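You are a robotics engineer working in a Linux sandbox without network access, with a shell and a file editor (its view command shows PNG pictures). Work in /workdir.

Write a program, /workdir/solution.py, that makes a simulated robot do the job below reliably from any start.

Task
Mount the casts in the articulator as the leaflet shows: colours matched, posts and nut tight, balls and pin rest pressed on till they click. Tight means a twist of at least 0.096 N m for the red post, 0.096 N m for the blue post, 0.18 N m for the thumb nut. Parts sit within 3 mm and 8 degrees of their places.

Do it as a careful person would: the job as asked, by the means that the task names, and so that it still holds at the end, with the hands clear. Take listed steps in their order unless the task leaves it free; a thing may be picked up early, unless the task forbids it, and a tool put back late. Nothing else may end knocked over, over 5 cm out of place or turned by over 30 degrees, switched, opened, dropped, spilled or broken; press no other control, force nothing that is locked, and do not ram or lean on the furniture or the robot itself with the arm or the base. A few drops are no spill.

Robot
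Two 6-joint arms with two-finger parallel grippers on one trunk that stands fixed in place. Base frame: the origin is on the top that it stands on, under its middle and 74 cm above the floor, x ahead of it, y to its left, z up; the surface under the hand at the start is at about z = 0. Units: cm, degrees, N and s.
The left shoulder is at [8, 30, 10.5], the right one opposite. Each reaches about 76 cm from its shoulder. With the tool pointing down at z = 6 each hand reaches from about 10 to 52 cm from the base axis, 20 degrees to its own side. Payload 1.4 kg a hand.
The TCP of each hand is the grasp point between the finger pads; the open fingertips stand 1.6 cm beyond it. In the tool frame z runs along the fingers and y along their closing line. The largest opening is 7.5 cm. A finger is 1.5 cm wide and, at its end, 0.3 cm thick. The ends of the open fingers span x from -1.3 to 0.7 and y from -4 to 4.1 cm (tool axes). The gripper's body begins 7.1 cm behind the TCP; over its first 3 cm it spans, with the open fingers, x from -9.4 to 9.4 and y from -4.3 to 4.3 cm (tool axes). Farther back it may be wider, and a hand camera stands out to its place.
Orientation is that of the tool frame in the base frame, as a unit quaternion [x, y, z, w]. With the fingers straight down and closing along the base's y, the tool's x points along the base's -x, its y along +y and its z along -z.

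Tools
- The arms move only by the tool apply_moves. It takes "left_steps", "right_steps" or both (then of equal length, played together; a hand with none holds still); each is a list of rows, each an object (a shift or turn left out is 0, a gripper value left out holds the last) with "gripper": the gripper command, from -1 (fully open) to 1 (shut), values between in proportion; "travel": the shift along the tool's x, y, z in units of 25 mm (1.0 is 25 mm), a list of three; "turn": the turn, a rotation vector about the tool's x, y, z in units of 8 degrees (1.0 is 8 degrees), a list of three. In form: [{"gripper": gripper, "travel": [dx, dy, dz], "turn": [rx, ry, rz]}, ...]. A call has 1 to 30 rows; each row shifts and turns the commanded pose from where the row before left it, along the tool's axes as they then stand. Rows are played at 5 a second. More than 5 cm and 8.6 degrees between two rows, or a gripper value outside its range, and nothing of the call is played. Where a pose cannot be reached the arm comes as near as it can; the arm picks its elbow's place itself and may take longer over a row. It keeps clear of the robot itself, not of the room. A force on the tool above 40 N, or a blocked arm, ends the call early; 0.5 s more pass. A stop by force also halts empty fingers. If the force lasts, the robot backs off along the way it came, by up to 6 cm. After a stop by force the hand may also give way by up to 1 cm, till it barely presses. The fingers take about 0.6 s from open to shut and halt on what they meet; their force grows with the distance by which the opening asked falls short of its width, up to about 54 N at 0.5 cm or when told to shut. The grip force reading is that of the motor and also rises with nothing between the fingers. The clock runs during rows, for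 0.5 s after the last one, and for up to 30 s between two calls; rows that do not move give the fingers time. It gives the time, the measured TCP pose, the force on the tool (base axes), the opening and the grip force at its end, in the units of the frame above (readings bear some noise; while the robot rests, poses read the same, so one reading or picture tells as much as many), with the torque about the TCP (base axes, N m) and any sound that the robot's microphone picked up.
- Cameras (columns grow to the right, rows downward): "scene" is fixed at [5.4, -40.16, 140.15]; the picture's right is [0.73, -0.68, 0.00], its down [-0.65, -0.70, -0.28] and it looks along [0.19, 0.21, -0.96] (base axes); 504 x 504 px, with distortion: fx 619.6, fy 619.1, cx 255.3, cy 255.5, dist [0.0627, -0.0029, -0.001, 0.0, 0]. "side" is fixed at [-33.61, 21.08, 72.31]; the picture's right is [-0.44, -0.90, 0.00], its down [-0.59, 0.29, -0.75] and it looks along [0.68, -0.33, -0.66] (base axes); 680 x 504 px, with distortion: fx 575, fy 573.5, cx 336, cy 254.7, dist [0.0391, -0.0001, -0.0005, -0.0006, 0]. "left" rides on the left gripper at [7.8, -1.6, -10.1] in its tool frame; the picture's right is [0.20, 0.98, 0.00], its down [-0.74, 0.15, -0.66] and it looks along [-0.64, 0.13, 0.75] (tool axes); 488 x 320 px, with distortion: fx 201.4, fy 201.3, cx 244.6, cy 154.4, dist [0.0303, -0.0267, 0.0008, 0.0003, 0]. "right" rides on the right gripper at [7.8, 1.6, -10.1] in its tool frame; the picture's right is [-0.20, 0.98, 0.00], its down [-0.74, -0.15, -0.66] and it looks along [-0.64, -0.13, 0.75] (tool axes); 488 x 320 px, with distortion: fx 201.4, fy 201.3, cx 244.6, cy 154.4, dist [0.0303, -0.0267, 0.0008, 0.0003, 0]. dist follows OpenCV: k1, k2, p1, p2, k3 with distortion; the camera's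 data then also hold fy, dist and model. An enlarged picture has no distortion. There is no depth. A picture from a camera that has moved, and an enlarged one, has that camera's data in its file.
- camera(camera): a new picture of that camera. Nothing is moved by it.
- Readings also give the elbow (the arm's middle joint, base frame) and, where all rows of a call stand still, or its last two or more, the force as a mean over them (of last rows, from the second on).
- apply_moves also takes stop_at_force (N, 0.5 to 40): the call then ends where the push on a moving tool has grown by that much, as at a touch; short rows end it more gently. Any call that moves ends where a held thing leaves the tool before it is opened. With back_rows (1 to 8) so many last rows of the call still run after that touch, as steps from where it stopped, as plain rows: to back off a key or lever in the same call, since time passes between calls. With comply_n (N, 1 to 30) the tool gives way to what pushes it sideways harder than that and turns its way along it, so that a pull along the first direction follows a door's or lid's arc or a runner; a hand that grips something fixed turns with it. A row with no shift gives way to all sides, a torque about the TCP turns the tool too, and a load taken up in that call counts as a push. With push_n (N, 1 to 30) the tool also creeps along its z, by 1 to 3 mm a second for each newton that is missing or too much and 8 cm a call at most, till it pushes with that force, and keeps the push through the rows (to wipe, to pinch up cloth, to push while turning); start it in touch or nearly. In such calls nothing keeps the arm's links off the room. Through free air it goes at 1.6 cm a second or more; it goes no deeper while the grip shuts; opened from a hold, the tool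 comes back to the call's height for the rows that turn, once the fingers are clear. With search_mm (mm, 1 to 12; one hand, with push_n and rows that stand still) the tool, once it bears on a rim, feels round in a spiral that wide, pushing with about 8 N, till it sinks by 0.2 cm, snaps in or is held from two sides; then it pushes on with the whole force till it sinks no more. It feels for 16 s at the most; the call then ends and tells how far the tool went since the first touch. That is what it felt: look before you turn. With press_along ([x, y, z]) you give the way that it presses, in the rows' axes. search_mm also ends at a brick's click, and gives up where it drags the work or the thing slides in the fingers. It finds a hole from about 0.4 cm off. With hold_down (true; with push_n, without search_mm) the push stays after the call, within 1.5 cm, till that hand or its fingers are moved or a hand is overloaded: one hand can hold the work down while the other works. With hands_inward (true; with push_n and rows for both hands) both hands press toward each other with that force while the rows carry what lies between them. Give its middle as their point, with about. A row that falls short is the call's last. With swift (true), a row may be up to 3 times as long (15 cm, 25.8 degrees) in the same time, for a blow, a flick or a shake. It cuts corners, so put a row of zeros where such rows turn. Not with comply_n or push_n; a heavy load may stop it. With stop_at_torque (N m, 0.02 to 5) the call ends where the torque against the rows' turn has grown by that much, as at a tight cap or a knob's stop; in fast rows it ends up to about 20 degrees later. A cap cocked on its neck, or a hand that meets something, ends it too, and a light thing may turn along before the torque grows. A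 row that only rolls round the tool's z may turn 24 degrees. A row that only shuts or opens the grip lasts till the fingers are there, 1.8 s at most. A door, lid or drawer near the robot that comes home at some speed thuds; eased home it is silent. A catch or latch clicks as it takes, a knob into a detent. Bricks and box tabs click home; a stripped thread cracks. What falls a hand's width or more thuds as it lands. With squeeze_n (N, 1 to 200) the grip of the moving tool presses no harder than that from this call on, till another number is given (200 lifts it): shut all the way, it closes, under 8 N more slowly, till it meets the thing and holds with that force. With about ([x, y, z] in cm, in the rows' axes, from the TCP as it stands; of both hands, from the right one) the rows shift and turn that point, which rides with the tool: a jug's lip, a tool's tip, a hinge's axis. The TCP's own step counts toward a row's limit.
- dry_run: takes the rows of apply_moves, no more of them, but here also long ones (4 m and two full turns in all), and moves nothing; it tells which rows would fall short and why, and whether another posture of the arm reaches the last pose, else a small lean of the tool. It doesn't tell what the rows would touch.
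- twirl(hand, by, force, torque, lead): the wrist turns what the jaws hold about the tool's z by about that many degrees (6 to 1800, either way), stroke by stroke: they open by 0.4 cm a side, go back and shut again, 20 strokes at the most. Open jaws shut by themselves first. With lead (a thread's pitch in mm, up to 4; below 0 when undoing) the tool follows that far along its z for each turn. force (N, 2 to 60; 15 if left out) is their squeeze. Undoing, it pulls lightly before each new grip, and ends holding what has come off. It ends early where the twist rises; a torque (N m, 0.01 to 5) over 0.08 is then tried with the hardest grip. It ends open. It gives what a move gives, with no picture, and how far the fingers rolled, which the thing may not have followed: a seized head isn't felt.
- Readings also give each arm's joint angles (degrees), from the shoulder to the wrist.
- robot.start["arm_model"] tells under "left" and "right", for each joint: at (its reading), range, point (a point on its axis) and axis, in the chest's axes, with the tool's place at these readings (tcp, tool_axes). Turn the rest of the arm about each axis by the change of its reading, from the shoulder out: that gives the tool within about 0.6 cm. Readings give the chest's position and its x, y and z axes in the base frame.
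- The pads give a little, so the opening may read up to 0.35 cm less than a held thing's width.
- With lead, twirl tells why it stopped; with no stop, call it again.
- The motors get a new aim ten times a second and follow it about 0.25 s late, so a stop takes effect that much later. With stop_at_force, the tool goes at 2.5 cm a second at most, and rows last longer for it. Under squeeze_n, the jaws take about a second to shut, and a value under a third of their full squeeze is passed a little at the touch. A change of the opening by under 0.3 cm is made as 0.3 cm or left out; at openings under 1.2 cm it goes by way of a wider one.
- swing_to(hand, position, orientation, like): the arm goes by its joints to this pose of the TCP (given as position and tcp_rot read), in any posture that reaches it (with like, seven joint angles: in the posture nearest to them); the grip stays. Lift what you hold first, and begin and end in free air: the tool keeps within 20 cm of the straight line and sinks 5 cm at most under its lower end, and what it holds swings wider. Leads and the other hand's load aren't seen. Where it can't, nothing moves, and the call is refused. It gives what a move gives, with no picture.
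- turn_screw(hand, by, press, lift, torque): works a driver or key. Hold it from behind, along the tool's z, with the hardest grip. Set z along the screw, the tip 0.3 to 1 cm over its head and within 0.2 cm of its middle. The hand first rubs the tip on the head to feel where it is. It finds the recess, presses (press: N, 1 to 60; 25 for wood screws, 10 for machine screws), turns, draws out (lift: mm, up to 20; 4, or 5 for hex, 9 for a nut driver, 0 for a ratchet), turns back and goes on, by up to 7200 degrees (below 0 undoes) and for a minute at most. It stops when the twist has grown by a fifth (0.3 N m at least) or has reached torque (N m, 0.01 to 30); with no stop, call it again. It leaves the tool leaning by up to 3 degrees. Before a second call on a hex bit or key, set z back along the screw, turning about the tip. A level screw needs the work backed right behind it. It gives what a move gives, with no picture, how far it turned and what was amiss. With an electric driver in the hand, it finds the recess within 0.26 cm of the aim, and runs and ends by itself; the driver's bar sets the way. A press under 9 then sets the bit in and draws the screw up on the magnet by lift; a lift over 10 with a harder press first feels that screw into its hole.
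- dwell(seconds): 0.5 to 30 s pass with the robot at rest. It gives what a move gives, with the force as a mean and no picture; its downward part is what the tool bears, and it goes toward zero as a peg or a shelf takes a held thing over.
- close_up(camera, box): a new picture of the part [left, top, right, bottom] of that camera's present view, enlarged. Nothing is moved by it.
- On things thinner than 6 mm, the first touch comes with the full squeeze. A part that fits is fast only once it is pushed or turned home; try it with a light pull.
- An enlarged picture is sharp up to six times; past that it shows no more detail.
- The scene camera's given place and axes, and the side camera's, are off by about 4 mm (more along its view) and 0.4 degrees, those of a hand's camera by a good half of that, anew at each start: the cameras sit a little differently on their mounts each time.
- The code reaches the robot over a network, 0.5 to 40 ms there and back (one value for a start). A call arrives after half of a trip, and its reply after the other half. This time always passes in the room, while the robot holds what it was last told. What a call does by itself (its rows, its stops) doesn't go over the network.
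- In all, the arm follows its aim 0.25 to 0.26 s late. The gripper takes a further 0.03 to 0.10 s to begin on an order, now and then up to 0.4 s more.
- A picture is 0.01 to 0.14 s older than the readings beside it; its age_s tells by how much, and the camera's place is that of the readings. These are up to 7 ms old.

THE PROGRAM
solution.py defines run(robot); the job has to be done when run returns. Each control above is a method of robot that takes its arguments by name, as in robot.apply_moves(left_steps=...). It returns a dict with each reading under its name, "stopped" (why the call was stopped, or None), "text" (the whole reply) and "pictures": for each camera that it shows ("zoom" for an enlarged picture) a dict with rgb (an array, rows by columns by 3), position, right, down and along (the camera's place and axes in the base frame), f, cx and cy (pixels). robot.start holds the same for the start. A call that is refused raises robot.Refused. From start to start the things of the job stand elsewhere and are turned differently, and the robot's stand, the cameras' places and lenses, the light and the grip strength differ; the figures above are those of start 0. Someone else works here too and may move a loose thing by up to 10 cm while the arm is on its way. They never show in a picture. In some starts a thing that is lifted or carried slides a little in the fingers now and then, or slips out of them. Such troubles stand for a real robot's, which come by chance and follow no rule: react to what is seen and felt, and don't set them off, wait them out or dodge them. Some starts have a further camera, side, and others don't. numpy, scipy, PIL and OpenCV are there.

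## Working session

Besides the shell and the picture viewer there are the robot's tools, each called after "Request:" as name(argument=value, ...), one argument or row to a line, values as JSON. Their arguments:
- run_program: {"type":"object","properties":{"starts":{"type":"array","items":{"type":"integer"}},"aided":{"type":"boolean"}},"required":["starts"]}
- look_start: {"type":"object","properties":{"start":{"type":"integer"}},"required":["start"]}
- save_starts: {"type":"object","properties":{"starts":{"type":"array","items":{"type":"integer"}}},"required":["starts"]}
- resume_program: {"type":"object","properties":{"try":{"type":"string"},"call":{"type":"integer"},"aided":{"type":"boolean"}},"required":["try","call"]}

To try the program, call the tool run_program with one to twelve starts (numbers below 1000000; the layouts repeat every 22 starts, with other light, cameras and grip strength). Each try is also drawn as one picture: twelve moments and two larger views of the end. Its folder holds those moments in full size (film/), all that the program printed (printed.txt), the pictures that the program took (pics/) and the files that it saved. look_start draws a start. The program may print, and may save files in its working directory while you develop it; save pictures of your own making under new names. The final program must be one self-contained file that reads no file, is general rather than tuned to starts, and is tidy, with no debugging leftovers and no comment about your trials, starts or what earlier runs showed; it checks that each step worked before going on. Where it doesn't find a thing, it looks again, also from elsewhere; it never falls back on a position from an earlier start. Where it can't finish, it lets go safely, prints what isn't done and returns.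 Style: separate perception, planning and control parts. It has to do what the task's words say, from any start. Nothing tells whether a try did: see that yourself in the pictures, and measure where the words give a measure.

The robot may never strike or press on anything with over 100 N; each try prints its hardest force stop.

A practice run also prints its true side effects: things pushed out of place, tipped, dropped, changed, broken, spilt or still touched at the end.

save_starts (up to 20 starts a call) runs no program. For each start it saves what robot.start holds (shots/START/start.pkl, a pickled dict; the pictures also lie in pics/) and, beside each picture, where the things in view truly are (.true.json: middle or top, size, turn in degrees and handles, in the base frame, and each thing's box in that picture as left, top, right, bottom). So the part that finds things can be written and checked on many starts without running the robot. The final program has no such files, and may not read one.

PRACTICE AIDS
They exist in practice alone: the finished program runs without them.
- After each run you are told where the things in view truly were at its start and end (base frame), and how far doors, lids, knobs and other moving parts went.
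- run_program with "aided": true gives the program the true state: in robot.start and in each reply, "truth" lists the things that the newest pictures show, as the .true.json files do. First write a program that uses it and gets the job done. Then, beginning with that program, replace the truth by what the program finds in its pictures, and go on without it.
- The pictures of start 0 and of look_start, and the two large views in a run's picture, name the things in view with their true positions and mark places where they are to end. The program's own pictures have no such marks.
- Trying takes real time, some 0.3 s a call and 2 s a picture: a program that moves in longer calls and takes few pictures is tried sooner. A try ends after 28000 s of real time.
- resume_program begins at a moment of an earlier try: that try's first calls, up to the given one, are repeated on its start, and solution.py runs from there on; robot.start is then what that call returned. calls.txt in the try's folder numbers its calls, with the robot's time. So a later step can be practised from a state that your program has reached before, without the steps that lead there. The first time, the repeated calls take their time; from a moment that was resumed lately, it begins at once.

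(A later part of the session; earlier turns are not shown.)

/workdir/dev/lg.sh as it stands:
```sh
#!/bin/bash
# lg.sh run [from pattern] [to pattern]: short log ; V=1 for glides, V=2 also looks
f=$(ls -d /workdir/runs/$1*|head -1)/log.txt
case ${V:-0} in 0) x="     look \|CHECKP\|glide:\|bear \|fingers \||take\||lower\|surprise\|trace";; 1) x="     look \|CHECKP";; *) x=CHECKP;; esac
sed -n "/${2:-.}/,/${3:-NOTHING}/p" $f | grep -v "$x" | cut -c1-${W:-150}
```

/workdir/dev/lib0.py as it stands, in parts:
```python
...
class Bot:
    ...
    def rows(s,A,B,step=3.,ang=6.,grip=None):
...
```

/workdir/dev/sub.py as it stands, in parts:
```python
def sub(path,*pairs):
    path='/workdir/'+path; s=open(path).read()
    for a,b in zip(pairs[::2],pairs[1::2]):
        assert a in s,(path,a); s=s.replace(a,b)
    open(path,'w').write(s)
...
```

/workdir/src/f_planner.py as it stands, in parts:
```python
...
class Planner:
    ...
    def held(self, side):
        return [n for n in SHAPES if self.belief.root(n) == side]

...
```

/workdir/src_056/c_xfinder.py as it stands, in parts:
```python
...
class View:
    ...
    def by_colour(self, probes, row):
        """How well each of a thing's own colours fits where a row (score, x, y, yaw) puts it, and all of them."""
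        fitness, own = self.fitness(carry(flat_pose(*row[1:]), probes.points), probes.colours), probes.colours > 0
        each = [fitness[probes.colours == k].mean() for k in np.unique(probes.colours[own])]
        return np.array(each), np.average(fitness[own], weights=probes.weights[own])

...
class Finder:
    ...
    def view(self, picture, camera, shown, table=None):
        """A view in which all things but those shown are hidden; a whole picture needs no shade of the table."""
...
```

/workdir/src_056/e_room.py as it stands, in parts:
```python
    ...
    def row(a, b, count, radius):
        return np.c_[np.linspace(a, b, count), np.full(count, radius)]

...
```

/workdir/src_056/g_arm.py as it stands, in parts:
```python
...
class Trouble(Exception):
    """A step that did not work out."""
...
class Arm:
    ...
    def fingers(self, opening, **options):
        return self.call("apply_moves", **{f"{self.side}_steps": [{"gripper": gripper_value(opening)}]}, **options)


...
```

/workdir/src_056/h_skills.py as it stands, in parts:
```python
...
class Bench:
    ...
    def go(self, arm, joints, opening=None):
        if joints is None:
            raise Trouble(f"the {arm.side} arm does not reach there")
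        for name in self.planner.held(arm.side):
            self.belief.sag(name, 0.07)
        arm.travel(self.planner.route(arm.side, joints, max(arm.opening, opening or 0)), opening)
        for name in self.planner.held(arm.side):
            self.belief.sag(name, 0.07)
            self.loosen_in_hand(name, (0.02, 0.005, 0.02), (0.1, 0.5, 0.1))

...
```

```bash
cd /workdir && cp solution_051.py solution.py; V=2 W=190 dev/lg.sh 058_start264 | grep -v "at truth\|astray\|fingers\|swing" | head -90
```

```text
[275 444s] do blue ball
[276 444s] ||find [blue ball]
[278 444s]       confirm scene blue ball MISSED off 0.5 score 0.75 ['best 0.66(array([0.38, 0.68], dtype=float32), np.float64(0.5262952575576493))']
[282 444s]    search scene 1 lost ['blue ball']
[288 444s]    search right 1 lost ['blue ball']
[292 453s]       confirm scene blue ball MISSED off 1.1 score 0.80 ['best 0.73(array([0.39, 0.79], dtype=float32), np.float64(0.5890722833978259))']
[296 453s]    search scene 1 lost ['blue ball']
[301 460s]       confirm scene blue ball MISSED off 1.1 score 0.79 ['best 0.73(array([0.39, 0.79], dtype=float32), np.float64(0.5903889230950821))']
[305 460s]    search scene 1 lost ['blue ball']
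[309 466s]       confirm scene blue ball MISSED off 1.1 score 0.79 ['best 0.73(array([0.39, 0.79], dtype=float32), np.float64(0.5901120204314713))']
[313 466s]    search scene 1 lost ['blue ball']
[317 475s]       confirm scene blue ball MISSED off 1.1 score 0.78 ['best 0.73(array([0.39, 0.79], dtype=float32), np.float64(0.588086658497053))']
[321 475s]    search scene 1 lost ['blue ball']
[326 484s]       confirm scene blue ball MISSED off 0.5 score 0.74 ['best 0.72(array([0.42, 0.77], dtype=float32), np.float64(0.5914777251716821))']
[330 484s]    search scene 1 lost ['blue ball']
[334 493s]       confirm scene blue ball MISSED off 1.1 score 0.78 ['best 0.73(array([0.39, 0.8 ], dtype=float32), np.float64(0.5921578094056487))']
[338 493s]    search scene 1 lost ['blue ball']
[347 504s]    search scene 1 lost ['blue ball']
[352 516s]       confirm scene blue ball MISSED off 1.1 score 0.80 ['best 0.73(array([0.39, 0.8 ], dtype=float32), np.float64(0.5937619686182032))']
[356 516s]    search scene 1 lost ['blue ball']
[357 522s]    look down on [12. 32.  0.] right
[359 522s]       confirm right blue ball MISSED off 0.5 score 0.68 ['best 0.57(array([0.29, 0.75], dtype=float32), np.float64(0.5212060195393349))']
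[362 522s]    search right 1 lost ['blue ball']
[364 526s]    look down on [ 8. 40.  0.] right
[366 526s]       confirm right blue ball MISSED off 0.8 score 0.69 ['best 0.58(array([0.19, 0.85], dtype=float32), np.float64(0.5212744690578148))']
[369 526s]    search right 1 lost ['blue ball']
[371 533s]    look down on [52. 24.  0.] left
[372 533s]    search left 1 lost ['blue ball']
[375 541s]    look down on [0. 4. 0.] right
[377 541s]       confirm right blue ball MISSED off 1.6 score 0.65 ['best 0.57(array([0.23, 0.99], dtype=float32), np.float64(0.5319819999839315))']
[378 541s]       confirm right blue ball MISSED off 1.3 score 0.65 ['best 0.00']
[379 541s]       confirm right blue ball MISSED off 1.1 score 0.62 ['best 0.58(array([0.37, 0.79], dtype=float32), np.float64(0.5815678093159953))']
[379 541s]    search right 1 lost ['blue ball']
[381 551s]    look down on [  8. -20.   0.] left
[386 551s]    search left 1 lost ['blue ball']
[388 560s]    look down on [16. 28.  0.] right
[390 560s]       confirm right blue ball MISSED off 0.5 score 0.68 ['best 0.59(array([0.32, 0.8 ], dtype=float32), np.float64(0.5558939051962071))']
[393 560s]    search right 1 lost ['blue ball']
[394 567s]    look down on [ 84. -44.   0.] right
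[395 567s]    search right 1 lost ['blue ball']
[398 576s]    look down on [-8. 12.  0.] left
[403 576s]    search left 1 lost ['blue ball']
[405 586s]    look down on [ 4. 48.  0.] right
[407 586s]       confirm right blue ball MISSED off 1.1 score 0.70 ['best 0.00']
[410 586s]    search right 1 lost ['blue ball']
[411 593s]    look down on [ 72. -56.   0.] right
[415 593s]    search right 1 lost ['blue ball']
[418 600s]    look down on [16. 60.  0.] left
[419 600s]    search left 1 lost ['blue ball']
[420 603s]    look down on [28. 32.  0.] left
[426 603s]    search left 1 lost ['blue ball']
[427 610s]    look down on [0. 0. 0.] left
[432 610s]    search left 1 lost ['blue ball']
[433 614s]    look down on [ 12. -24.   0.] left
[437 614s]    search left 1 lost ['blue ball']
[439 624s]    look down on [ 8. 40.  0.] right
[441 624s]       confirm right blue ball MISSED off 1.1 score 0.69 ['best 0.00']
[444 624s]    search right 1 lost ['blue ball']
[446 631s]    look down on [48. 20.  0.] left
[452 631s]    search left 1 lost ['blue ball']
[454 631s]    search scene 1 lost []
[454 631s]    plan leg(left grip(tilt 90 skew 10) [33.71 18.    0.89] c1.0 relay) -14.999999999999998
[454 631s] ||take left blue ball grip(tilt 90 skew 10)
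[454 631s] ||||TROUBLE in reach_for : something is in the left arm's way @ ['reach_for', 'go_over', 'go', 'route']
[454 631s] |recover blue ball something is in the left arm's way
[458 647s]    plan leg(left grip(tilt 90 skew 10) [33.71 18.    0.89] c1.0 relay) -14.999999999999998
[458 647s] ||take left blue ball grip(tilt 90 skew 10)
[458 647s] ||||TROUBLE in reach_for : something is in the left arm's way @ ['reach_for', 'go_over', 'go', 'route']
[458 647s] |recover blue ball something is in the left arm's way
[462 656s]    plan leg(left grip(tilt 90 skew 10) [33.71 18.    0.89] c1.0 relay) -14.999999999999998
[462 656s] ||take left blue ball grip(tilt 90 skew 10)
[462 656s] ||||TROUBLE in reach_for : something is in the left arm's way @ ['reach_for', 'go_over', 'go', 'route']
[462 656s] |recover blue ball something is in the left arm's way
[466 666s]    plan leg(left grip(tilt 90 skew 10) [33.71 18.    0.89] c1.0 relay) -14.999999999999998
[466 666s] ||take left blue ball grip(tilt 90 skew 10)
[466 666s] ||||TROUBLE in reach_for : something is in the left arm's way @ ['reach_for', 'go_over', 'go', 'route']
[466 666s] |recover blue ball something is in the left arm's way
[470 676s]    plan leg(left grip(tilt 90 skew 10) [33.71 18.    0.89] c1.0 relay) -14.999999999999998
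[470 676s] ||take left blue ball grip(tilt 90 skew 10)
[470 676s] ||||TROUBLE in reach_for : something is in the left arm's way @ ['reach_for', 'go_over', 'go', 'route']
[470 676s] |recover blue ball something is in the left arm's way
[474 685s]    plan leg(left grip(tilt 90 skew 10) [33.71 18.    0.89] c1.0 relay) -14.999999999999998
[474 685s] ||take left blue ball grip(tilt 90 skew 10)
[474 685s] ||||TROUBLE in reach_for : something is in the left arm's way @ ['reach_for', 'go_over', 'go', 'route']
[474 685s] |recover blue ball something is in the left arm's way
[478 695s]    plan leg(left grip(tilt 90 skew 10) [33.71 18.    0.89] c1.0 relay) -14.999999999999998
[478 695s] ||take left blue ball grip(tilt 90 skew 10)
[478 695s] ||||TROUBLE in reach_for : something is in the left arm's way @ ['reach_for', 'go_over', 'go', 'route']
[478 695s] |recover blue ball something is in the left arm's way
[482 705s]    plan leg(left grip(tilt 90 skew 10) [33.71 18.    0.89] c1.0 relay) -14.999999999999998
```

```bash
cd /workdir && sed -n 215,504p src/c_xfinder.py
```

```text
        return -(points[..., :2] @ self.sides[:, :2].T + self.sides[:, 2]).max(-1)


def bare_table(view):
    """The spots at which a view shows wide stretches of table."""
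    spots = level(grid_of([(-90, -90), (90, 90)], 1.0), 0).reshape(180, 180, 3)
    bare = cv2.erode((view.fitness(spots, 0) > 0.7).astype(np.uint8), np.ones((3, 3)))
    patches = cv2.connectedComponents(bare, connectivity=4)[1]
    return spots[(np.bincount(patches.ravel())[patches] > 150) & (bare > 0)]


def grid_of(bounds, step):
    return np.stack(np.meshgrid(*(np.arange(low, high, step) for low, high in np.transpose(bounds))), -1).reshape(-1, 2)


def distinct(rows, count, apart, turned_by=np.inf):
    """The first few rows (score, x, y, yaw) that differ by a distance or a turn."""
    out = []
    while len(rows) and len(out) < count:
        out.append(rows[0])
        rows = rows[(norm(rows[:, 1:3] - rows[0, 1:3]) > apart) | (np.abs(wrap(rows[:, 3] - rows[0, 3])) > turned_by)]
    return out


class Finder:
    """Searches whole pictures for things by their colours, and makes sure of each by its edges in a closer view."""
    SPOTS = level(grid_of(WORKSPACE, 2.0), 0)

    def __init__(self, belief, eyes):
        self.belief, self.eyes = belief, eyes
        self.promise, self.explained = np.ones(len(self.SPOTS)), np.zeros(len(self.SPOTS), bool)
        self.last_seen, self.shunned, self.lenient = {}, [], False
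        self.haunts = {(name, "board"): (T, spread((0.1, 0.1, 0.05), (0.7, 0.7, 0))) for name, T in IN_BOARD.items()}
        self.table = Area(np.array([np.zeros(3)] + [hand.chain.foot for hand in belief.hands.values()]))
        for name in SHAPES:
            belief.lose(name)
        for name in IN_BOARD:
            self.put_on(name, "board")

    def put_on(self, name, parent):
        """Believe a part to be in one of its haunts, the places on other things in which it may be."""
        self.belief.put(name, parent, *self.haunts[name, parent])

    def family(self, name):
        """A thing and what rides on it."""
        return [name] + [n for n in SHAPES if self.belief.frames[n].parent == name]

    def probes(self, name, stance, blur):
        return make_probes([(SHAPES[n], stance @ self.belief.relative(n, name)[0]) for n in self.family(name)], blur)

    def loose(self):
        """The things that ride on nothing, the largest first."""
        return sorted((n for n in SHAPES if self.belief.frames[n].parent is None), key=lambda n: -SHAPES[n].radius)

    def smaller(self, name):
        return self.loose()[self.loose().index(name) + 1:]

    def view(self, picture, camera, shown, table=None):
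        """A view in which all things but those shown are hidden; a whole picture needs no shade of the table."""
        view = View(picture, self.belief.pose(f"{camera} camera"), self.eyes.arms_in(camera), table, self.lenient)
        if camera == "scene" and table is None:
            self.table = Area(np.vstack([self.table.corners, bare_table(view)]))
        for name in self.belief.known(SHAPES):
            if not any(name in self.family(one) for one in shown):
                view.hide(name, self.belief.pose(name))
        return view

    def around(self, spots, width):
        """Weights for all spots that fall off with the distance from each of these."""
        return np.exp(-(norm((self.SPOTS - spots[..., None, :])[..., :2]) / width) ** 2)

    def lose(self, name):
        """Give up a thing's place; the search for it will begin around there."""
        if self.belief.known([name]):
            self.last_seen[name] = point(self.belief.pose(name), SHAPES[name].centre)
            self.promise = self.promise.clip(1) + 50 * self.around(self.last_seen[name], 10)
        self.belief.lose(name)

    def shun(self, name):
        """Search for a thing elsewhere from now on, as what is in its place may only look like it."""
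        self.shunned.append((name, point(self.belief.pose(name), SHAPES[name].centre)))

    def relent(self):
        """Search anew in shunned places too, or else take the colours less strictly; False if that is so already."""
        changes = bool(self.shunned) or not self.lenient
        self.lenient, self.shunned, self.promise = self.lenient or not self.shunned, [], self.promise.clip(1)
        return changes

    def unexplained(self, spots):
        """How much of the table around each spot has never been seen bare, or under a known thing."""
        return self.around(spots, 10) @ (~self.explained & (self.table.depth(self.SPOTS) > 2))

    def next_spot(self):
        """The spot on the table around which a look promises the most."""
        spots = self.SPOTS[self.table.depth(self.SPOTS) > -4]
        spots = spots[(spots[:, :2] % 4 == 0).all(1)] if len(spots) > 100 else spots
        spot = spots[(self.around(spots, 7) @ (self.promise * (self.table.depth(self.SPOTS) > -8))).argmax()]
        self.promise *= 1 - 0.9 * self.around(spot, 9)
        return spot

    def search(self, camera, names, bounds=WORKSPACE):
        """Look for things in all that a camera sees of the ground within bounds; returns those that stay lost.

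        A piece of a thing can pass for a smaller one, so the larger ones have the first claim.
        """
        names = set(names)
        overview = self.view(self.eyes.whole_picture(camera), camera, self.loose())
        near = norm(self.SPOTS - inverse(overview.back)[:3, 3]) < (np.inf if camera == "scene" else 45)
        self.promise[overview.shows(self.SPOTS) & near] *= 0.6
        for name in self.loose():
            if name in names and self.seek(overview, camera, name, bounds):
                overview.back = inverse(self.belief.pose(f"{camera} camera"))
                names.update(n for n in self.belief.known(self.smaller(name))
                             if (self.heights_under(n, [name]) > 0.1).mean() > 0.4)
            for n in self.belief.known(self.family(name)):
                overview.hide(n, self.belief.pose(n))
        self.explained |= near & (overview.fitness(self.SPOTS, 0) > 0.6)
        return [name for name in self.loose() if name in names and not self.belief.known([name])]

    def seek(self, overview, camera, name, bounds):
        """Whether a thing is at one of the spots that look the most like it in a view."""
        if self.stands_on(camera, name, "board") or self.lenient and self.stands_on(camera, name, "base"):
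            return True
        suspects, shunned = [], np.reshape([spot[:2] for one, spot in self.shunned if one == name], (-1, 1, 2))
        for stance in stances(name):
            probes = self.probes(name, stance, 0.3)
            spots = grid_of(bounds, 0.35 + 0.06 * probes.size)
            spots = spots[(self.table.depth(spots) > -12) & (norm(spots - shunned) > probes.size + 3).all(0)]
            rows = overview.suspects(probes, spots, yaws_for(probes.size, 1.0))
            if name == "leaflet":
                return self.seek_leaflet(overview, camera, stance, rows[rows[:, 0] > 0.55])
            suspects += [(row, stance) for row in distinct(rows, 3, probes.size) if row[0] > 0.6]
        last = self.last_seen.get(name, np.full(3, np.inf))
        suspects.sort(key=lambda suspect: -suspect[0][0] - 0.15 * (norm(suspect[0][1:3] - last[:2]) < 12))
        if any(self.confirm(camera, name, stance, row, overview.table) for row, stance in suspects[:5]):
            return True
        self.belief.lose(name)
        for row, _ in suspects[:1 * (camera == "scene" and name not in SCENERY)]:
            self.promise += 50 * (row[0] - 0.6) * self.around(level(row[None, 1:3], 0)[0], 3)
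        return False

    def stands_on(self, camera, name, parent):
        """Whether a part shows in its haunt on another thing."""
        if (name, parent) not in self.haunts or not self.belief.known([parent]):
            return False
        self.put_on(name, parent)
        if shows(self.eyes.lenses[camera], SHAPES[name], self.belief.relative(name, f"{camera} camera")[0]):
            fit = self.eyes.look(camera, [name])[name]
            if fit.match > SURE_MATCH - 0.15 * self.lenient and fit.length > 5:
                return True
        self.belief.lose(name)
        return False

    def seek_leaflet(self, view, camera, stance, rows):
        """The leaflet stands on the table and faces the robot. Its print has edges too, so all its rim counts."""
        def places(rows):
            return pose(level(rows[:, 1:3], 0), rot(rows[:, 3:] * Z)) @ stance

        def ranked(rows, width):
            outlines = (level(inset(SHEET, by), 0) for by in (width, -width))
            rims = (np.linspace(corners, np.roll(corners, 1, 0), 13)[1:-1].reshape(-1, 3) for corners in outlines)
            return rows[np.argsort(-rows[:, 0] - view.contrast(*(carry(places(rows), rim) for rim in rims)))]

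        feet, fronts, fits = places(rows)[:, :3, 3], places(rows)[:, :3, 2], []
        rows = rows[(self.table.depth(feet) > 5) & ((unit(feet) * fronts).sum(1) < -0.25)]
        for row in distinct(ranked(rows, 1.1), 6, 3, 6 * DEG):
            near = row + self.eyes.random.normal(0, (0, 1.2, 1.2, 3 * DEG), (2000, 4))
            self.suppose(camera, "leaflet", stance, ranked(near, 0.6)[0])
            fits.append(self.eyes.fit(view.picture, camera, ["leaflet"])["leaflet"])
        self.belief.lose("leaflet")
        fits = [fit for fit in fits if fit.length > 60 and fit.match > 0.66]
        best = max(fits, key=lambda fit: fit.match, default=None)
        if best:
            self.belief.put("leaflet", None, self.belief.pose(f"{camera} camera") @ best.pose, spread(0.5, 1))
        return bool(best)

    def heights_under(self, name, others):
        """How high other things, with what rides on them, stand under the inner part of a thing."""
        shape = SHAPES[name]
        inner = np.vstack([0.8 * shape.corners + 0.2 * shape.centre, shape.centre])
        ends = carry(self.belief.pose(name), inner) * (1, 1, 0)
        eye, shares = ends[-1] + 100 * Z, np.ones(len(ends))
        for other in self.belief.known(n for one in others if one not in SCENERY for n in self.family(one)):
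            back = inverse(self.belief.pose(other))
            if norm(point(back, ends[-1])) < 25:
                shares = np.minimum(shares, SHAPES[other].colours_seen(point(back, eye), carry(back, ends))[0])
        return 100 * (1 - shares)

    def suppose(self, camera, name, stance, row):
        """Believe a thing to rest where a row (score, x, y, yaw) from a camera's picture says, maybe on another."""
        size, frame, T = SHAPES[name].radius, f"{camera} camera", flat_pose(*row[1:]) @ stance
        self.belief.put(name, None, T, spread(0.5, 2) if name in SCENERY else spread(0.01, 0.1))
        heights = self.heights_under(name, set(self.loose()) - {name, *self.smaller(name)})
        if name in SEATS and 0.5 < heights.max() < 2.5:
            eye = self.belief.pose(frame)[:3, 3]
            lift = (eye - T[:3, 3]) / eye[2] * heights[heights > 0.1].mean() * min(2 * (heights > 0.1).mean(), 1)
            self.belief.put(name, None, shifted(T, lift), spread(0.4, 6))
        self.belief.stir(name, 10, np.clip(16 / size, 5, 12) * (name not in ROUND_PARTS or lies(stance)))
        T = self.belief.relative(name, frame)[0]
        sight = unit(inverse(T)[:3, 3])
        across = (np.eye(3) - np.outer(sight, sight)) / (0.15 + 0.05 * size) ** 2
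        self.belief.absorb([(name, frame, T, block_diag(across, np.zeros((3, 3))), np.zeros(6))])

    def confirm(self, camera, name, stance, row, table):
        """Take a closer look at a suspect; where it is the thing, the belief learns its place."""
        family, probes = self.family(name), self.probes(name, stance, 0.06)
        self.suppose(camera, name, stance, row)
        corners = np.vstack([carry(self.belief.pose(n), SHAPES[n].corners) for n in family])
        picture = self.eyes.picture(camera, corners, 3.0)
        view, reach = self.view(picture, camera, [name, *self.smaller(name)], table), 1 + 0.1 * probes.size
        spots = grid_of([row[1:3] - reach, row[1:3] + reach], reach / 10)
        rows, tried = view.suspects(probes, spots, yaws_for(probes.size, 0.2)), []
        for row in distinct(rows, 1 if name in ROUND_PARTS and not lies(stance) else 5, np.inf, 25 * DEG):
            each, own = view.by_colour(probes, row)
            if row[0] > max(rows[0, 0] - 0.1, 0.66) and own > 0.62 and ("plate" not in name or each.min() > 0.45):
                self.suppose(camera, name, stance, row)
                fits = self.eyes.fit(picture, camera, family)
                lengths = np.array([fits[n].length + 1e-6 for n in family])
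                match = np.average([fits[n].match for n in family], weights=lengths)
                shown = fits[name].good and match > 0.45 and lengths.sum() > 1.5 * SHAPES[name].radius
                if shown and (match + row[0] > 1.35 or lengths.sum() > 90) or "ball" in name and row[0] > 0.78:
                    tried.append((match + row[0], row, fits))
                if match > 0.7:
                    break
        if tried:
            _, row, fits = max(tried, key=lambda t: t[0])
            self.suppose(camera, name, stance, row)
            self.eyes.absorb(camera, fits, name)
            self.check_arrow(camera, name)
        return bool(tried)

    def check_arrow(self, camera, name):
        """A plate is round but for its arrow: turn the belief where that plainly shows elsewhere; False if so."""
        if "plate" not in name:
            return True
        picture = self.eyes.picture(camera, carry(self.belief.pose(name), SHAPES[name].corners), 0.5)
        T, turns = self.belief.relative(name, f"{camera} camera")[0], np.arange(-180, 180, 3) * DEG
        ring, paleness = carry(T, rot(np.outer(turns, Z)) @ ARROW), np.zeros(len(turns))
        shown = in_sight(picture, ring, self.eyes.arms_in(camera) + [(STUD_GLARE, T)])
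        if len(shown) > len(ring) / 2:
            hues = shades(sample(picture.rgb, picture.project(ring[None, shown]))[0])[:, :2]
            paleness[shown] = norm(hues - np.median(hues, 0))
        paleness = (np.roll(paleness, -1) + paleness + np.roll(paleness, 1)) / 3
        if paleness[np.abs(turns) < 16 * DEG].max() > 0.75 * paleness.max() or paleness.max() < 0.35:
            return True
        frame = self.belief.frames[name]
        self.belief.put(name, frame.parent, frame.pose @ flat_pose(0, 0, turns[paleness.argmax()]), spread(0.01, 0.1))
        self.belief.stir(name, 0.4, 3)
        self.eyes.look(camera, [name])
        return False

    def check_dip(self, camera, name):
        """A ball on its side mostly lies level, but may have dipped onto its head: believe what matches better."""
        T = self.belief.pose(name)
        picture = self.eyes.picture(camera, carry(T, SHAPES[name].corners), 1.2)

        def suppose(dipped):
            lying = lying_pose(name, *point(T, SHAPES[name].centre)[:2], np.arctan2(T[1, 2], T[0, 2]), 17 * dipped)
            self.belief.put(name, None, lying @ flat_pose(0, 0, yaw_of(inverse(lying) @ T)), spread(0.01, 0.1))
            self.belief.stir(name, 0.25, 4)

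        tried = []
        for dipped in (False, True):
            suppose(dipped)
            fits = self.eyes.fit(picture, camera, [name])
            tried.append((fits[name].match - 0.05 * dipped, fits))
        fits = max(tried, key=lambda t: t[0])[1]
        suppose((self.belief.pose(f"{camera} camera") @ fits[name].pose)[2, 2] < -np.sin(9 * DEG))
        self.eyes.absorb(camera, fits, name)

    def gone(self, camera, names):
        """Those of the things that a camera should see in their places, but doesn't."""
        view = self.view(self.eyes.whole_picture(camera), camera, names)
        missing = []
        for name in names:
            T = self.belief.pose(name)
            middle = point(T, SHAPES[name].centre) * (1, 1, 0)
            probes = self.probes(name, shifted(T, -middle), 0.3)
            spots = middle[:2] + grid_of([(-0.6, -0.6), (0.7, 0.7)], 0.3)
            each, _ = view.by_colour(probes, np.r_[0, spots[view.score(probes, spots, 0).argmax()], 0])
            bare = view.fitness(middle + probes.points[probes.colours > 0], 0).mean()
            if view.shows(middle + probes.points).mean() > 0.8 and each.max() < 0.55 and bare > 0.3:
                if not self.eyes.look(camera, [name])[name].good:
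                    missing.append(name)
        return missing


def yaws_for(size, step):
    """Yaws between which the far end of a thing of this size moves by about a step."""
    return np.linspace(0, 2 * np.pi, int(np.clip(2 * np.pi * size / step, 16, 90)), endpoint=False)
```

```bash
cd /workdir && sed -n 1,215p src/c_xfinder.py; python3 dev/cp.py 058_start264 277,278,291,292,358,359,389,390 4
```

```text
# ======================================================================================
# Perception: finding things on the table
# ======================================================================================

# Logarithms of red over green, of blue over green and of brightness, each against the table's: means, deviations.
COLOURS = {
    "table": ((0, 0.01, -0.1), (0.045, 0.055, 0.45)),
    "white": ((-0.135, 0.14, 0.68), (0.05, 0.055, 0.42)),
    "grey": ((-0.13, 0.145, 0.35), (0.06, 0.06, 0.48)),
    "black": ((-0.11, 0.14, -0.52), (0.07, 0.08, 0.42)),
    "slate": ((-0.3, 0.28, 0.1), (0.08, 0.08, 0.4)),
    "red": ((0.7, 0.12, -0.15), (0.3, 0.11, 0.5)),
    "orange": ((0.38, -0.43, 0.07), (0.1, 0.16, 0.35)),
    "yellow": ((-0.04, -0.22, 0.3), (0.045, 0.08, 0.35)),
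    "green": ((-0.75, -0.26, -0.08), (0.22, 0.1, 0.35)),
    "blue": ((-0.5, 0.58, -0.06), (0.22, 0.18, 0.4)),
}
DRAB = np.isin(list(COLOURS), ("white", "grey", "black", "slate"))
WORKSPACE = np.array([(-12.0, -66.0), (92.0, 70.0)])
TABLE_MIDDLE = np.array([(8.0, -22.0), (44.0, 32.0)])
ARROW, STUD_GLARE = (0, -2.0, 1.0), Shape([prism(circle(0.55), 1.0, 3.2, "grey")])
GLANCES = np.vstack([Z, unit(level(circle(0.55)[::5], 1))])


def shades(rgb):
    logs = np.log(rgb + 6)
    return np.stack([logs[..., 0] - logs[..., 1], logs[..., 2] - logs[..., 1], logs.mean(-1)], -1)


def colour_maps(shade, leniency=1.0):
    """How well each colour fits each pixel's shade, against the colour that fits it best."""
    means, deviations = np.float32(list(COLOURS.values())).transpose(1, 0, 2)
    deviations[1:] *= leniency
    likely = np.array([(1 + (((shade - m) / d) ** 2).sum(-1) / 6) ** -4.5 for m, d in zip(means, deviations)])
    return likely / (0.8 * likely.max(0) + 0.2 * likely + 0.004)


def commonest_shade(samples, start):
    """The middle of the crowd of shades whose hue is near that of start."""
    for width in (0.1, 0.06):
        start = np.average(samples, 0, np.exp(-(norm((samples - start)[:, :2]) / width) ** 2) + 1e-9)
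    return start


@dataclass
class Probes:
    """Points in and around a thing that show the same colour from most directions above it."""
    points: np.ndarray
    colours: np.ndarray
    weights: np.ndarray
    size: float

    def core(self):
        """The indices of the innermost probes of each of the thing's own colours."""
        order = np.argsort(norm(self.points[:, :2]))
        return np.concatenate([order[self.colours[order] == k][:2] for k in np.unique(self.colours) if k])


def make_probes(parts, blur):
    """Probes for shapes at poses (shape, pose) that stand together on the table, for a picture with this blur (cm)."""
    corners = np.vstack([carry(T, shape.corners) for shape, T in parts])
    size = norm(corners[:, :2]).max()
    random, border = np.random.default_rng(0), 0.9 + 0.1 * size
    inner = np.vstack([carry(T, random.dirichlet(np.full(len(s.corners), 2 / len(s.corners)), 150) @ s.corners)
                       for shape, T in parts for s in shape.solids]
                      + [carry(T, level(random.dirichlet(np.ones(len(m.outline)), 20) @ m.outline, m.z))
                         for shape, T in parts for m in shape.marks])
    edges = np.vstack([carry(T, shape.points) for shape, T in parts])
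    edges = random.choice(edges[edges[:, 2] < 12], 400)
    outward = level(circle(border), 0)[random.integers(ROUND, size=len(edges))]
    around = edges + outward * random.uniform(0.5, 1, (len(edges), 1))
    points, seen = np.vstack([inner, around]), []
    for glance, aside in zip(np.vstack([GLANCES] * 2), level(circle(blur + 0.02 * size), 0)[::2]):
        eye = 150 * glance
        ends = points + aside
        ends = eye + (ends - eye) * eye[2] / (eye[2] - ends[:, 2:])
        shares, colours = zip(*(shape.colours_seen(point(inverse(T), eye), carry(inverse(T), ends))
                                for shape, T in parts))
        nearest = np.array(colours)[np.argmin(shares, 0), np.arange(len(ends))]
        seen.append(np.where(np.isfinite(shares).any(0), nearest, "table"))
    chosen, colours, weights = [], [], []
    for k, colour in enumerate(COLOURS):
        steady = (np.array(seen) == colour).mean(0)
        fine = np.flatnonzero(steady > 0.8)
        picks = spread_evenly(points[fine], size + (26 if colour == "table" else 14), 2 * blur + 0.04 * size)
        chosen += fine[picks].tolist()
        colours += [k] * len(picks)
        weights += [max(len(picks), 1) ** -0.6] * len(picks)
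    return Probes(points[chosen], np.array(colours), np.array(weights) / sum(weights), size)


def spread_evenly(points, count, apart):
    """The indices of up to so many points that lie as far apart as can be."""
    picks, away = [], np.full(len(points), np.inf)
    while len(picks) < count and away.max(initial=0) > apart:
        picks.append(int(away.argmax()))
        away = np.minimum(away, norm(points - points[picks[-1]]))
    return picks


class View:
    """A picture as maps of how well each colour fits, with the robot's arms left blank."""
    BLANK = 0.4

    def __init__(self, picture, where, arms, table=None, lenient=False):
        self.picture, self.back = picture, inverse(where)
        self.covered, core = (np.any([self._silhouette(*arm, size) for arm in arms], 0) for size in (1.2, 0.6))
        shade = shades(cv2.GaussianBlur(picture.rgb, (0, 0), 0.6))
        if table is None:
            spots = level(grid_of(TABLE_MIDDLE, 1.0), 0)
            spots = spots[self.shows(spots)]
            samples = shade[self._pixels(spots)[:2]] if len(spots) > 100 else shade[::3, ::3].reshape(-1, 3)
            self.table = commonest_shade(samples, np.median(samples, 0))
        else:
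            self.table = commonest_shade(shade[::3, ::3].reshape(-1, 3), table)
        shade = (shade - self.table).astype(np.float32)
        self.maps = colour_maps(shade)
        self.drab = self.maps[~DRAB].max(0) < 0.5
        if lenient:
            self.maps[1:] = np.maximum(self.maps, colour_maps(shade, 1.8))[1:]
        patches = cv2.connectedComponents((self.covered & self.drab).astype(np.uint8), connectivity=4)[1]
        self.maps[:, np.isin(patches, np.unique(patches[core & self.drab]))] = self.BLANK

    def _patch(self, corners, margin=0.0):
        """The pixels that a convex body with these corners in the camera's frame covers, with a margin in cm."""
        mask = np.zeros(self.picture.rgb.shape[:2], np.uint8)
        if corners[:, 2].min() > 1:
            pixels = self.picture.project(corners[:, None] + level(circle(margin)[::3], 0)).reshape(-1, 2)
            cv2.fillConvexPoly(mask, cv2.convexHull(pixels.round().astype(np.int32)), 1)
        return mask > 0

    def _silhouette(self, shape, T, size):
        """The pixels that a part of the robot covers, with its balls at this share of their size."""
        if not isinstance(shape, Blob):
            return np.any([self._patch(carry(T, solid.corners)) for solid in shape.solids], 0)
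        mask, centres = np.zeros(self.picture.rgb.shape[:2], np.uint8), carry(T, shape.balls[:, :3])
        for pixel, depth, radius in zip(self.picture.project(centres), centres[:, 2], size * shape.balls[:, 3]):
            if depth > 2 * radius:
                cv2.circle(mask, pixel.astype(int).tolist(), int(self.picture.focal * radius / depth), 1, -1)
        return mask > 0

    def hide(self, name, T):
        """Make background of a thing that is at the pose T in the room; what lies on it in another colour stays."""
        shape, T = SHAPES[name], self.back @ T
        pieces = [(solid.corners, solid.colour) for solid in shape.solids]
        pieces += [(level(mark.outline, mark.z), mark.colour) for mark in shape.marks]
        for corners, colour in pieces:
            self.covered |= self._patch(carry(T, corners))
            patch = self._patch(carry(T, corners), 0.3)
            if name in SCENERY:
                patch |= self._patch(carry(T, corners), 1.5) & self.drab
            else:
                patch &= (self.maps[list(COLOURS).index(colour)] > 0.2) | self.drab
            self.maps[:, patch] = self.BLANK
            self.maps[0, patch] = 0.8

    def _pixels(self, points):
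        seen = carry(self.back.astype(np.float32), points.astype(np.float32))
        pixels = self.picture.project(seen)
        columns, rows = np.moveaxis(np.round(pixels).clip(0, self.picture.size - 1).astype(int), -1, 0)
        return rows, columns, self.picture.inside(pixels, 0) & (seen[..., 2] > 2)

    def fitness(self, points, colours):
        """How well these colours fit at points of the room."""
        rows, columns, inside = self._pixels(points)
        return np.where(inside, self.maps[colours, rows, columns], self.BLANK)

    def score(self, probes, spots, yaw):
        """How well a thing fits at each spot (x, y) with this yaw."""
        return self.fitness(level(spots, 0)[:, None] + probes.points @ rot(yaw * Z).T, probes.colours) @ probes.weights

    def by_colour(self, probes, row):
        """How well each of a thing's own colours fits where a row (score, x, y, yaw) puts it, and all of them."""
        fitness, own = self.fitness(carry(flat_pose(*row[1:]), probes.points), probes.colours), probes.colours > 0
        each = [fitness[probes.colours == k].mean() for k in np.unique(probes.colours[own])]
        return np.array(each), np.average(fitness[own], weights=probes.weights[own])

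    def shows(self, points):
        """Whether points of the room are sure to be in plain view."""
        rows, columns, inside = self._pixels(points)
        return inside & ~self.covered[rows, columns]

    def contrast(self, inner, outer):
        """How much the colours differ, on the whole, between the points of each pair of sets in the room."""
        logs = np.log(cv2.GaussianBlur(self.picture.rgb, (0, 0), 1.5) + 6)
        change = norm(logs[self._pixels(inner)[:2]] - logs[self._pixels(outer)[:2]])
        return np.where(self.shows(inner) & self.shows(outer), (change / 0.4).clip(0, 1), self.BLANK).mean(-1)

    def suspects(self, probes, spots, yaws):
        """How well a thing fits at the likelier of these spots: rows of score, x, y and yaw, the best first."""
        places, core = level(spots, 0)[:, None], probes.core()
        places = places[self.fitness(places + probes.points[core] * Z, probes.colours[core]).max(1) > self.BLANK - 0.02]
        if len(places) > 1500:
            places = places[(self.fitness(places + level(circle(probes.size + 2)[::4], 0), 0) > 0.6).sum(1) > 1]
        rows, own = [], probes.weights * (probes.colours > 0)
        for yaw in yaws:
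            fitness = self.fitness(places + probes.points @ rot(yaw * Z).T, probes.colours)
            seen = fitness @ own > 0.52 * own.sum()
            rows.append(np.c_[fitness[seen] @ probes.weights, places[seen, 0, :2], np.full(seen.sum(), yaw)])
        rows = np.vstack(rows)
        return rows[np.argsort(-rows[:, 0])[:20000]]


class Area:
    """A convex part of the ground plan."""

    def __init__(self, points):
        hull = ConvexHull(points[:, :2])
        self.corners, self.sides = level(hull.points[hull.vertices], 0), hull.equations

    def depth(self, points):
        """How far points lie inside."""
        return -(points[..., :2] @ self.sides[:, :2].T + self.sides[:, 2]).max(-1)
```

View /workdir/pics/m1.png

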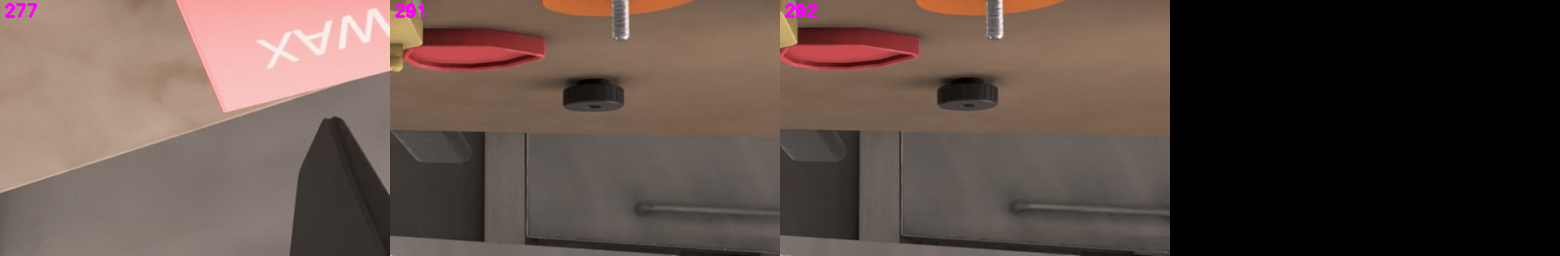

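```bash
cd /workdir && python3 - <<'EOF'
import sys; sys.path.insert(0,'dev')
from sub import sub
sub('src/h_skills.py',
'''            raise Trouble(f"the {arm.side} arm does not reach there")
        for name in self.planner.held(arm.side):
''','''            raise Trouble(f"the {arm.side} arm does not reach there")
        if opening and opening < arm.opening - 0.5:
            arm.fingers(opening)
        for name in self.planner.held(arm.side):
''')
sub('src/c_xfinder.py',
'''            each, own = view.by_colour(probes, row)
            if row[0] > max(rows[0, 0] - 0.1, 0.66) and own > 0.62 and ("plate" not in name or each.min() > 0.45):
''','''            each, own = view.by_colour(probes, row)
            coloured = own > (0.55 if "ball" in name else 0.62) and ("plate" not in name or each.min() > 0.45)
            if row[0] > max(rows[0, 0] - 0.1, 0.66) and coloured:
''')
EOF
python3 build.py spy tr trf x9
```

```text
3569 lines
```

Request:
resume_program(
  try="056_start264",
  call=284,
  aided=true,
)

```text
start 264: the program ran to its end; ended at 778 s after 246 calls; force stops 0; side effects: none; picture: runs/059_start264/film.png
truly, at the start (base frame, cm): articulator base middle [28.4, -14.0, 1.4], turned 133.0 degrees; cross beam middle [20.0, 4.5, 0.5], turned -37.0 degrees; green mounting plate middle [32.3, -31.3, 0.8], turned 88.0 degrees; lower cast middle [43.5, -34.8, 1.9], turned -36.0 degrees; wax bite middle [54.3, -37.9, 0.5], turned 23.0 degrees; upper cast middle [40.5, -20.6, 2.2], turned -38.0 degrees; orange mounting plate middle [50.8, -27.2, 1.5], turned -53.0 degrees; upper arm middle [25.6, 13.9, 0.8], turned 46.0 degrees; incisal pin middle [14.9, -0.8, 7.0], turned -42.0 degrees; red post middle [7.3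, 6.1, 5.2], turned -42.0 degrees; red hinge ball middle [36.5, -2.9, 0.9], turned -45.0 degrees; blue post middle [11.2, 2.6, 5.2], turned -42.0 degrees; blue hinge ball middle [12.9, 23.7, 0.9], turned 106.0 degrees; pin rest middle [-3.0, -16.5, 0.6], turned -21.0 degrees; thumb nut middle [65.7, -39.3, 0.8], turned 62.0 degrees; wax box middle [26.2, 43.1, 2.0], turned -50.0 degrees
truly, at the end (base frame, cm): articulator base middle [28.3, -14.0, 1.4], turned 133.0 degrees; cross beam middle [23.6, -18.4, 8.8], turned -47.0 degrees; green mounting plate middle [32.3, -31.3, 0.8], turned 88.0 degrees; lower cast middle [43.5, -34.8, 1.9], turned -36.0 degrees; wax bite middle [54.3, -37.9, 0.5], turned 23.0 degrees; upper cast middle [40.5, -20.6, 2.2], turned -38.0 degrees; orange mounting plate middle [50.8, -27.2, 1.5], turned -53.0 degrees; upper arm middle [25.6, 13.9, 0.8], turned 46.0 degrees; incisal pin middle [14.9, -0.8, 7.0], turned -42.0 degrees; red post middle [27.3, -22.5, 5.9], turned -28.0 degrees; red hinge ball middle [36.5, -2.9, 0.9], turned -45.0 degrees; blue post middle [19.9, -14.3, 5.9], turned -72.0 degrees; blue hinge ball middle [12.7, 30.6, 0.9], turned 101.0 degrees; pin rest middle [-3.0, -16.5, 0.6], turned -21.0 degrees; thumb nut middle [65.7, -39.3, 0.8], turned 62.0 degrees; wax box middle [26.2, 43.1, 2.0], turned -50.0 degrees
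```

```bash
cd /workdir && cp solution_051.py solution.py; V=2 W=190 dev/lg.sh 059_start264 | grep -v "at truth\|astray\|swing" | head -70
```

```text
[275 444s] do blue ball
[276 444s] ||find [blue ball]
[278 444s]       confirm scene blue ball MISSED off 1.4 score 0.76 ['best 0.66(array([0.4 , 0.65], dtype=float32), np.float64(0.5267307563917711))']
[282 444s]    search scene 1 lost ['blue ball']
[288 444s]    search right 1 lost ['blue ball']
[292 453s]       confirm scene blue ball MISSED off 1.1 score 0.80 ['best 0.73(array([0.38, 0.79], dtype=float32), np.float64(0.5853302370413155))', 'row 0.73 m0.54 l15', 'row 0.68 m0.32 l11
[296 453s]    search scene 1 lost ['blue ball']
[301 462s]       confirm scene blue ball MISSED off 1.1 score 0.80 ['best 0.73(array([0.36, 0.84], dtype=float32), np.float64(0.6041213235625342))', 'row 0.73 m0.53 l15', 'row 0.69 m0.25 l11
[305 462s]    search scene 1 lost ['blue ball']
[309 469s]       confirm scene blue ball MISSED off 1.1 score 0.79 ['best 0.72(array([0.37, 0.83], dtype=float32), np.float64(0.5969686164394243))', 'row 0.72 m0.57 l14', 'row 0.68 m0.33 l11
[313 469s]    search scene 1 lost ['blue ball']
[317 479s]       confirm scene blue ball MISSED off 1.1 score 0.78 ['best 0.73(array([0.38, 0.79], dtype=float32), np.float64(0.5854779579768312))', 'row 0.73 m0.52 l14', 'row 0.69 m0.24 l11
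[321 479s]    search scene 1 lost ['blue ball']
[325 489s]       confirm scene blue ball MISSED off 0.5 score 0.71 ['best 0.70(array([0.44, 0.77], dtype=float32), np.float64(0.6023891145242892))', 'row 0.70 m0.48 l13', 'row 0.67 m0.31 l12
[329 489s]    search scene 1 lost ['blue ball']
[334 500s]       confirm scene blue ball MISSED off 1.1 score 0.78 ['best 0.73(array([0.37, 0.84], dtype=float32), np.float64(0.6043967061318689))', 'row 0.73 m0.49 l14', 'row 0.69 m0.29 l11
[338 500s]    search scene 1 lost ['blue ball']
[347 513s]    search scene 1 lost ['blue ball']
[352 525s]       confirm scene blue ball MISSED off 1.1 score 0.78 ['best 0.71(array([0.34, 0.8 ], dtype=float32), np.float64(0.5721063295939963))', 'row 0.71 m0.44 l14']
[356 525s]    search scene 1 lost ['blue ball']
[357 532s]    look down on [12. 32.  0.] right
[359 532s]       confirm right blue ball MISSED off 1.3 score 0.70 ['best 0.00']
[363 532s]    search right 1 lost ['blue ball']
[365 538s]    look down on [ 8. 40.  0.] right
[367 538s]       confirm right blue ball MISSED off 0.8 score 0.70 ['best 0.00']
[370 538s]    search right 1 lost ['blue ball']
[372 545s]    look down on [52. 24.  0.] left
[373 545s]    search left 1 lost ['blue ball']
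[376 553s]    look down on [0. 4. 0.] right
[377 553s]    search right 1 lost ['blue ball']
[379 563s]    look down on [  8. -20.   0.] left
[385 563s]    search left 1 lost ['blue ball']
[387 572s]    look down on [16. 28.  0.] right
[389 572s]       confirm right blue ball MISSED off 0.5 score 0.68 ['best 0.55(array([0.24, 0.84], dtype=float32), np.float64(0.536188854828472))']
[392 572s]    search right 1 lost ['blue ball']
[394 580s]    look down on [ 84. -44.   0.] right
[395 580s]    search right 1 lost ['blue ball']
[397 589s]    look down on [-8. 12.  0.] left
[403 589s]    search left 1 lost ['blue ball']
[405 600s]    look down on [ 4. 48.  0.] right
[407 600s]       confirm right blue ball MISSED off 1.0 score 0.67 ['best 0.61(array([0.25, 0.79], dtype=float32), np.float64(0.5200888806675684))']
[410 600s]    search right 1 lost ['blue ball']
[411 607s]    look down on [ 72. -56.   0.] right
[415 607s]    search right 1 lost ['blue ball']
[418 613s]    look down on [16. 60.  0.] left
[419 613s]    search left 1 lost ['blue ball']
[420 619s]    look down on [0. 0. 0.] left
[426 619s]    search left 1 lost ['blue ball']
[427 627s]    look down on [28. 32.  0.] left
[433 627s]    search left 1 lost ['blue ball']
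[434 634s]    look down on [ 12. -24.   0.] left
[438 634s]    search left 1 lost ['blue ball']
[441 645s]    look down on [ 8. 40.  0.] right
[443 645s]       confirm right blue ball MISSED off 1.1 score 0.68 ['best 0.00']
[446 645s]    search right 1 lost ['blue ball']
[448 652s]    look down on [48. 20.  0.] left
[454 652s]    search left 1 lost ['blue ball']
[456 652s]    search scene 1 lost []
[456 652s]    plan None -14.999999999999998
[456 652s] ||inspect blue ball
[458 672s]    look down on [12.87 30.85  0.89] right
[459 672s]      surprise blue ball as right sees it 54
[459 672s]      surprise blue ball as right sees it 50
[459 672s]      surprise blue ball as right sees it 42
[459 672s]      surprise blue ball as right sees it 30
[459 672s]     look r blue ball m0.60 l15 d0.70
[459 672s] ||TROUBLE in attempt : no hand can bring the blue ball to its place @ ['attempt', 'mount', 'fetch']
[459 672s] |recover blue ball no hand can bring the blue ball to its place
[461 674s]    fingers 7.49 0.0 {}
[463 675s]    plan None -14.999999999999998
```

```bash
cd /workdir && cat dev/cp.py; ls runs/059_start264/pics | head -12; ls runs/059_start264/pics | wc -l;  python3 dev/cp.py 059_start264 298-301,368,467,468 4
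```

```text
"""cp.py run call,call,... [cols] : the pictures taken at these calls -> pics/m1.png"""
import sys,glob,cv2
sys.path.insert(0,'/workdir/dev')
from rect import tile,out
def files(run):
    fs=sorted(glob.glob(f'/workdir/runs/{run}/pics/*_zoom.png'),key=lambda f:int(f.split('/')[-1].split('_')[0]))
    return {int(f.split('/')[-1].split('_')[0]):f for f in fs}
def by_call(run):
    k=0; m={}
    for l in open(f'/workdir/runs/{run}/calls.txt'):
        p=l.split()
        if p[3] in('close_up','camera'): m[int(p[0])]=k; k+=1
    fs=list(files(run).values())
    return {c:fs[k] for c,k in m.items() if k<len(fs)}
if __name__=='__main__':
    m=by_call(sys.argv[1]); cols=int(sys.argv[3]) if len(sys.argv)>3 else 3; ims=[]
    for a in sys.argv[2].split(','):
      lo,hi=map(int,(a.split('-')*2)[:2])
      for c in range(lo,hi+1):
        if c in m:
            im=cv2.imread(m[c]); w=1560//cols; im=cv2.resize(im,(w,int(im.shape[0]*w/im.shape[1])),interpolation=cv2.INTER_AREA); cv2.putText(im,str(c),(4,16),0,.55,(255,0,255),2); ims.append(im)
    out(tile(ims[:20],cols))
328_zoom.json
328_zoom.png
329_zoom.json
329_zoom.png
330_zoom.json
330_zoom.png
331_zoom.json
331_zoom.png
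332_zoom.json
332_zoom.png
333_zoom.json
333_zoom.png
300
```

View /workdir/pics/m1.png

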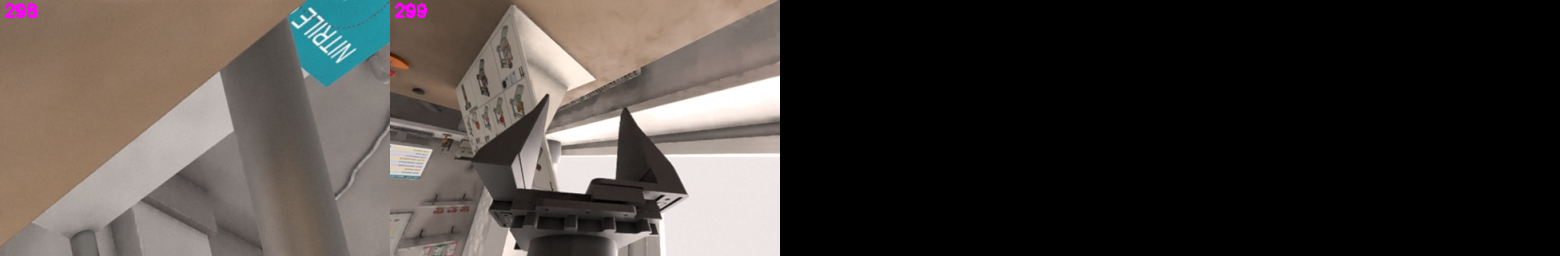

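```bash
cd /workdir && sed -i 's/    return {c:fs\[k\] for c,k in m.items() if k<len(fs)}/    d=len(m)-len(fs)\n    return {c:fs[k-d] for c,k in m.items() if 0<=k-d<len(fs)}/' dev/cp.py && python3 dev/cp.py 059_start264 299-301,368,369,467-470 4
```

```text
(no output)
```

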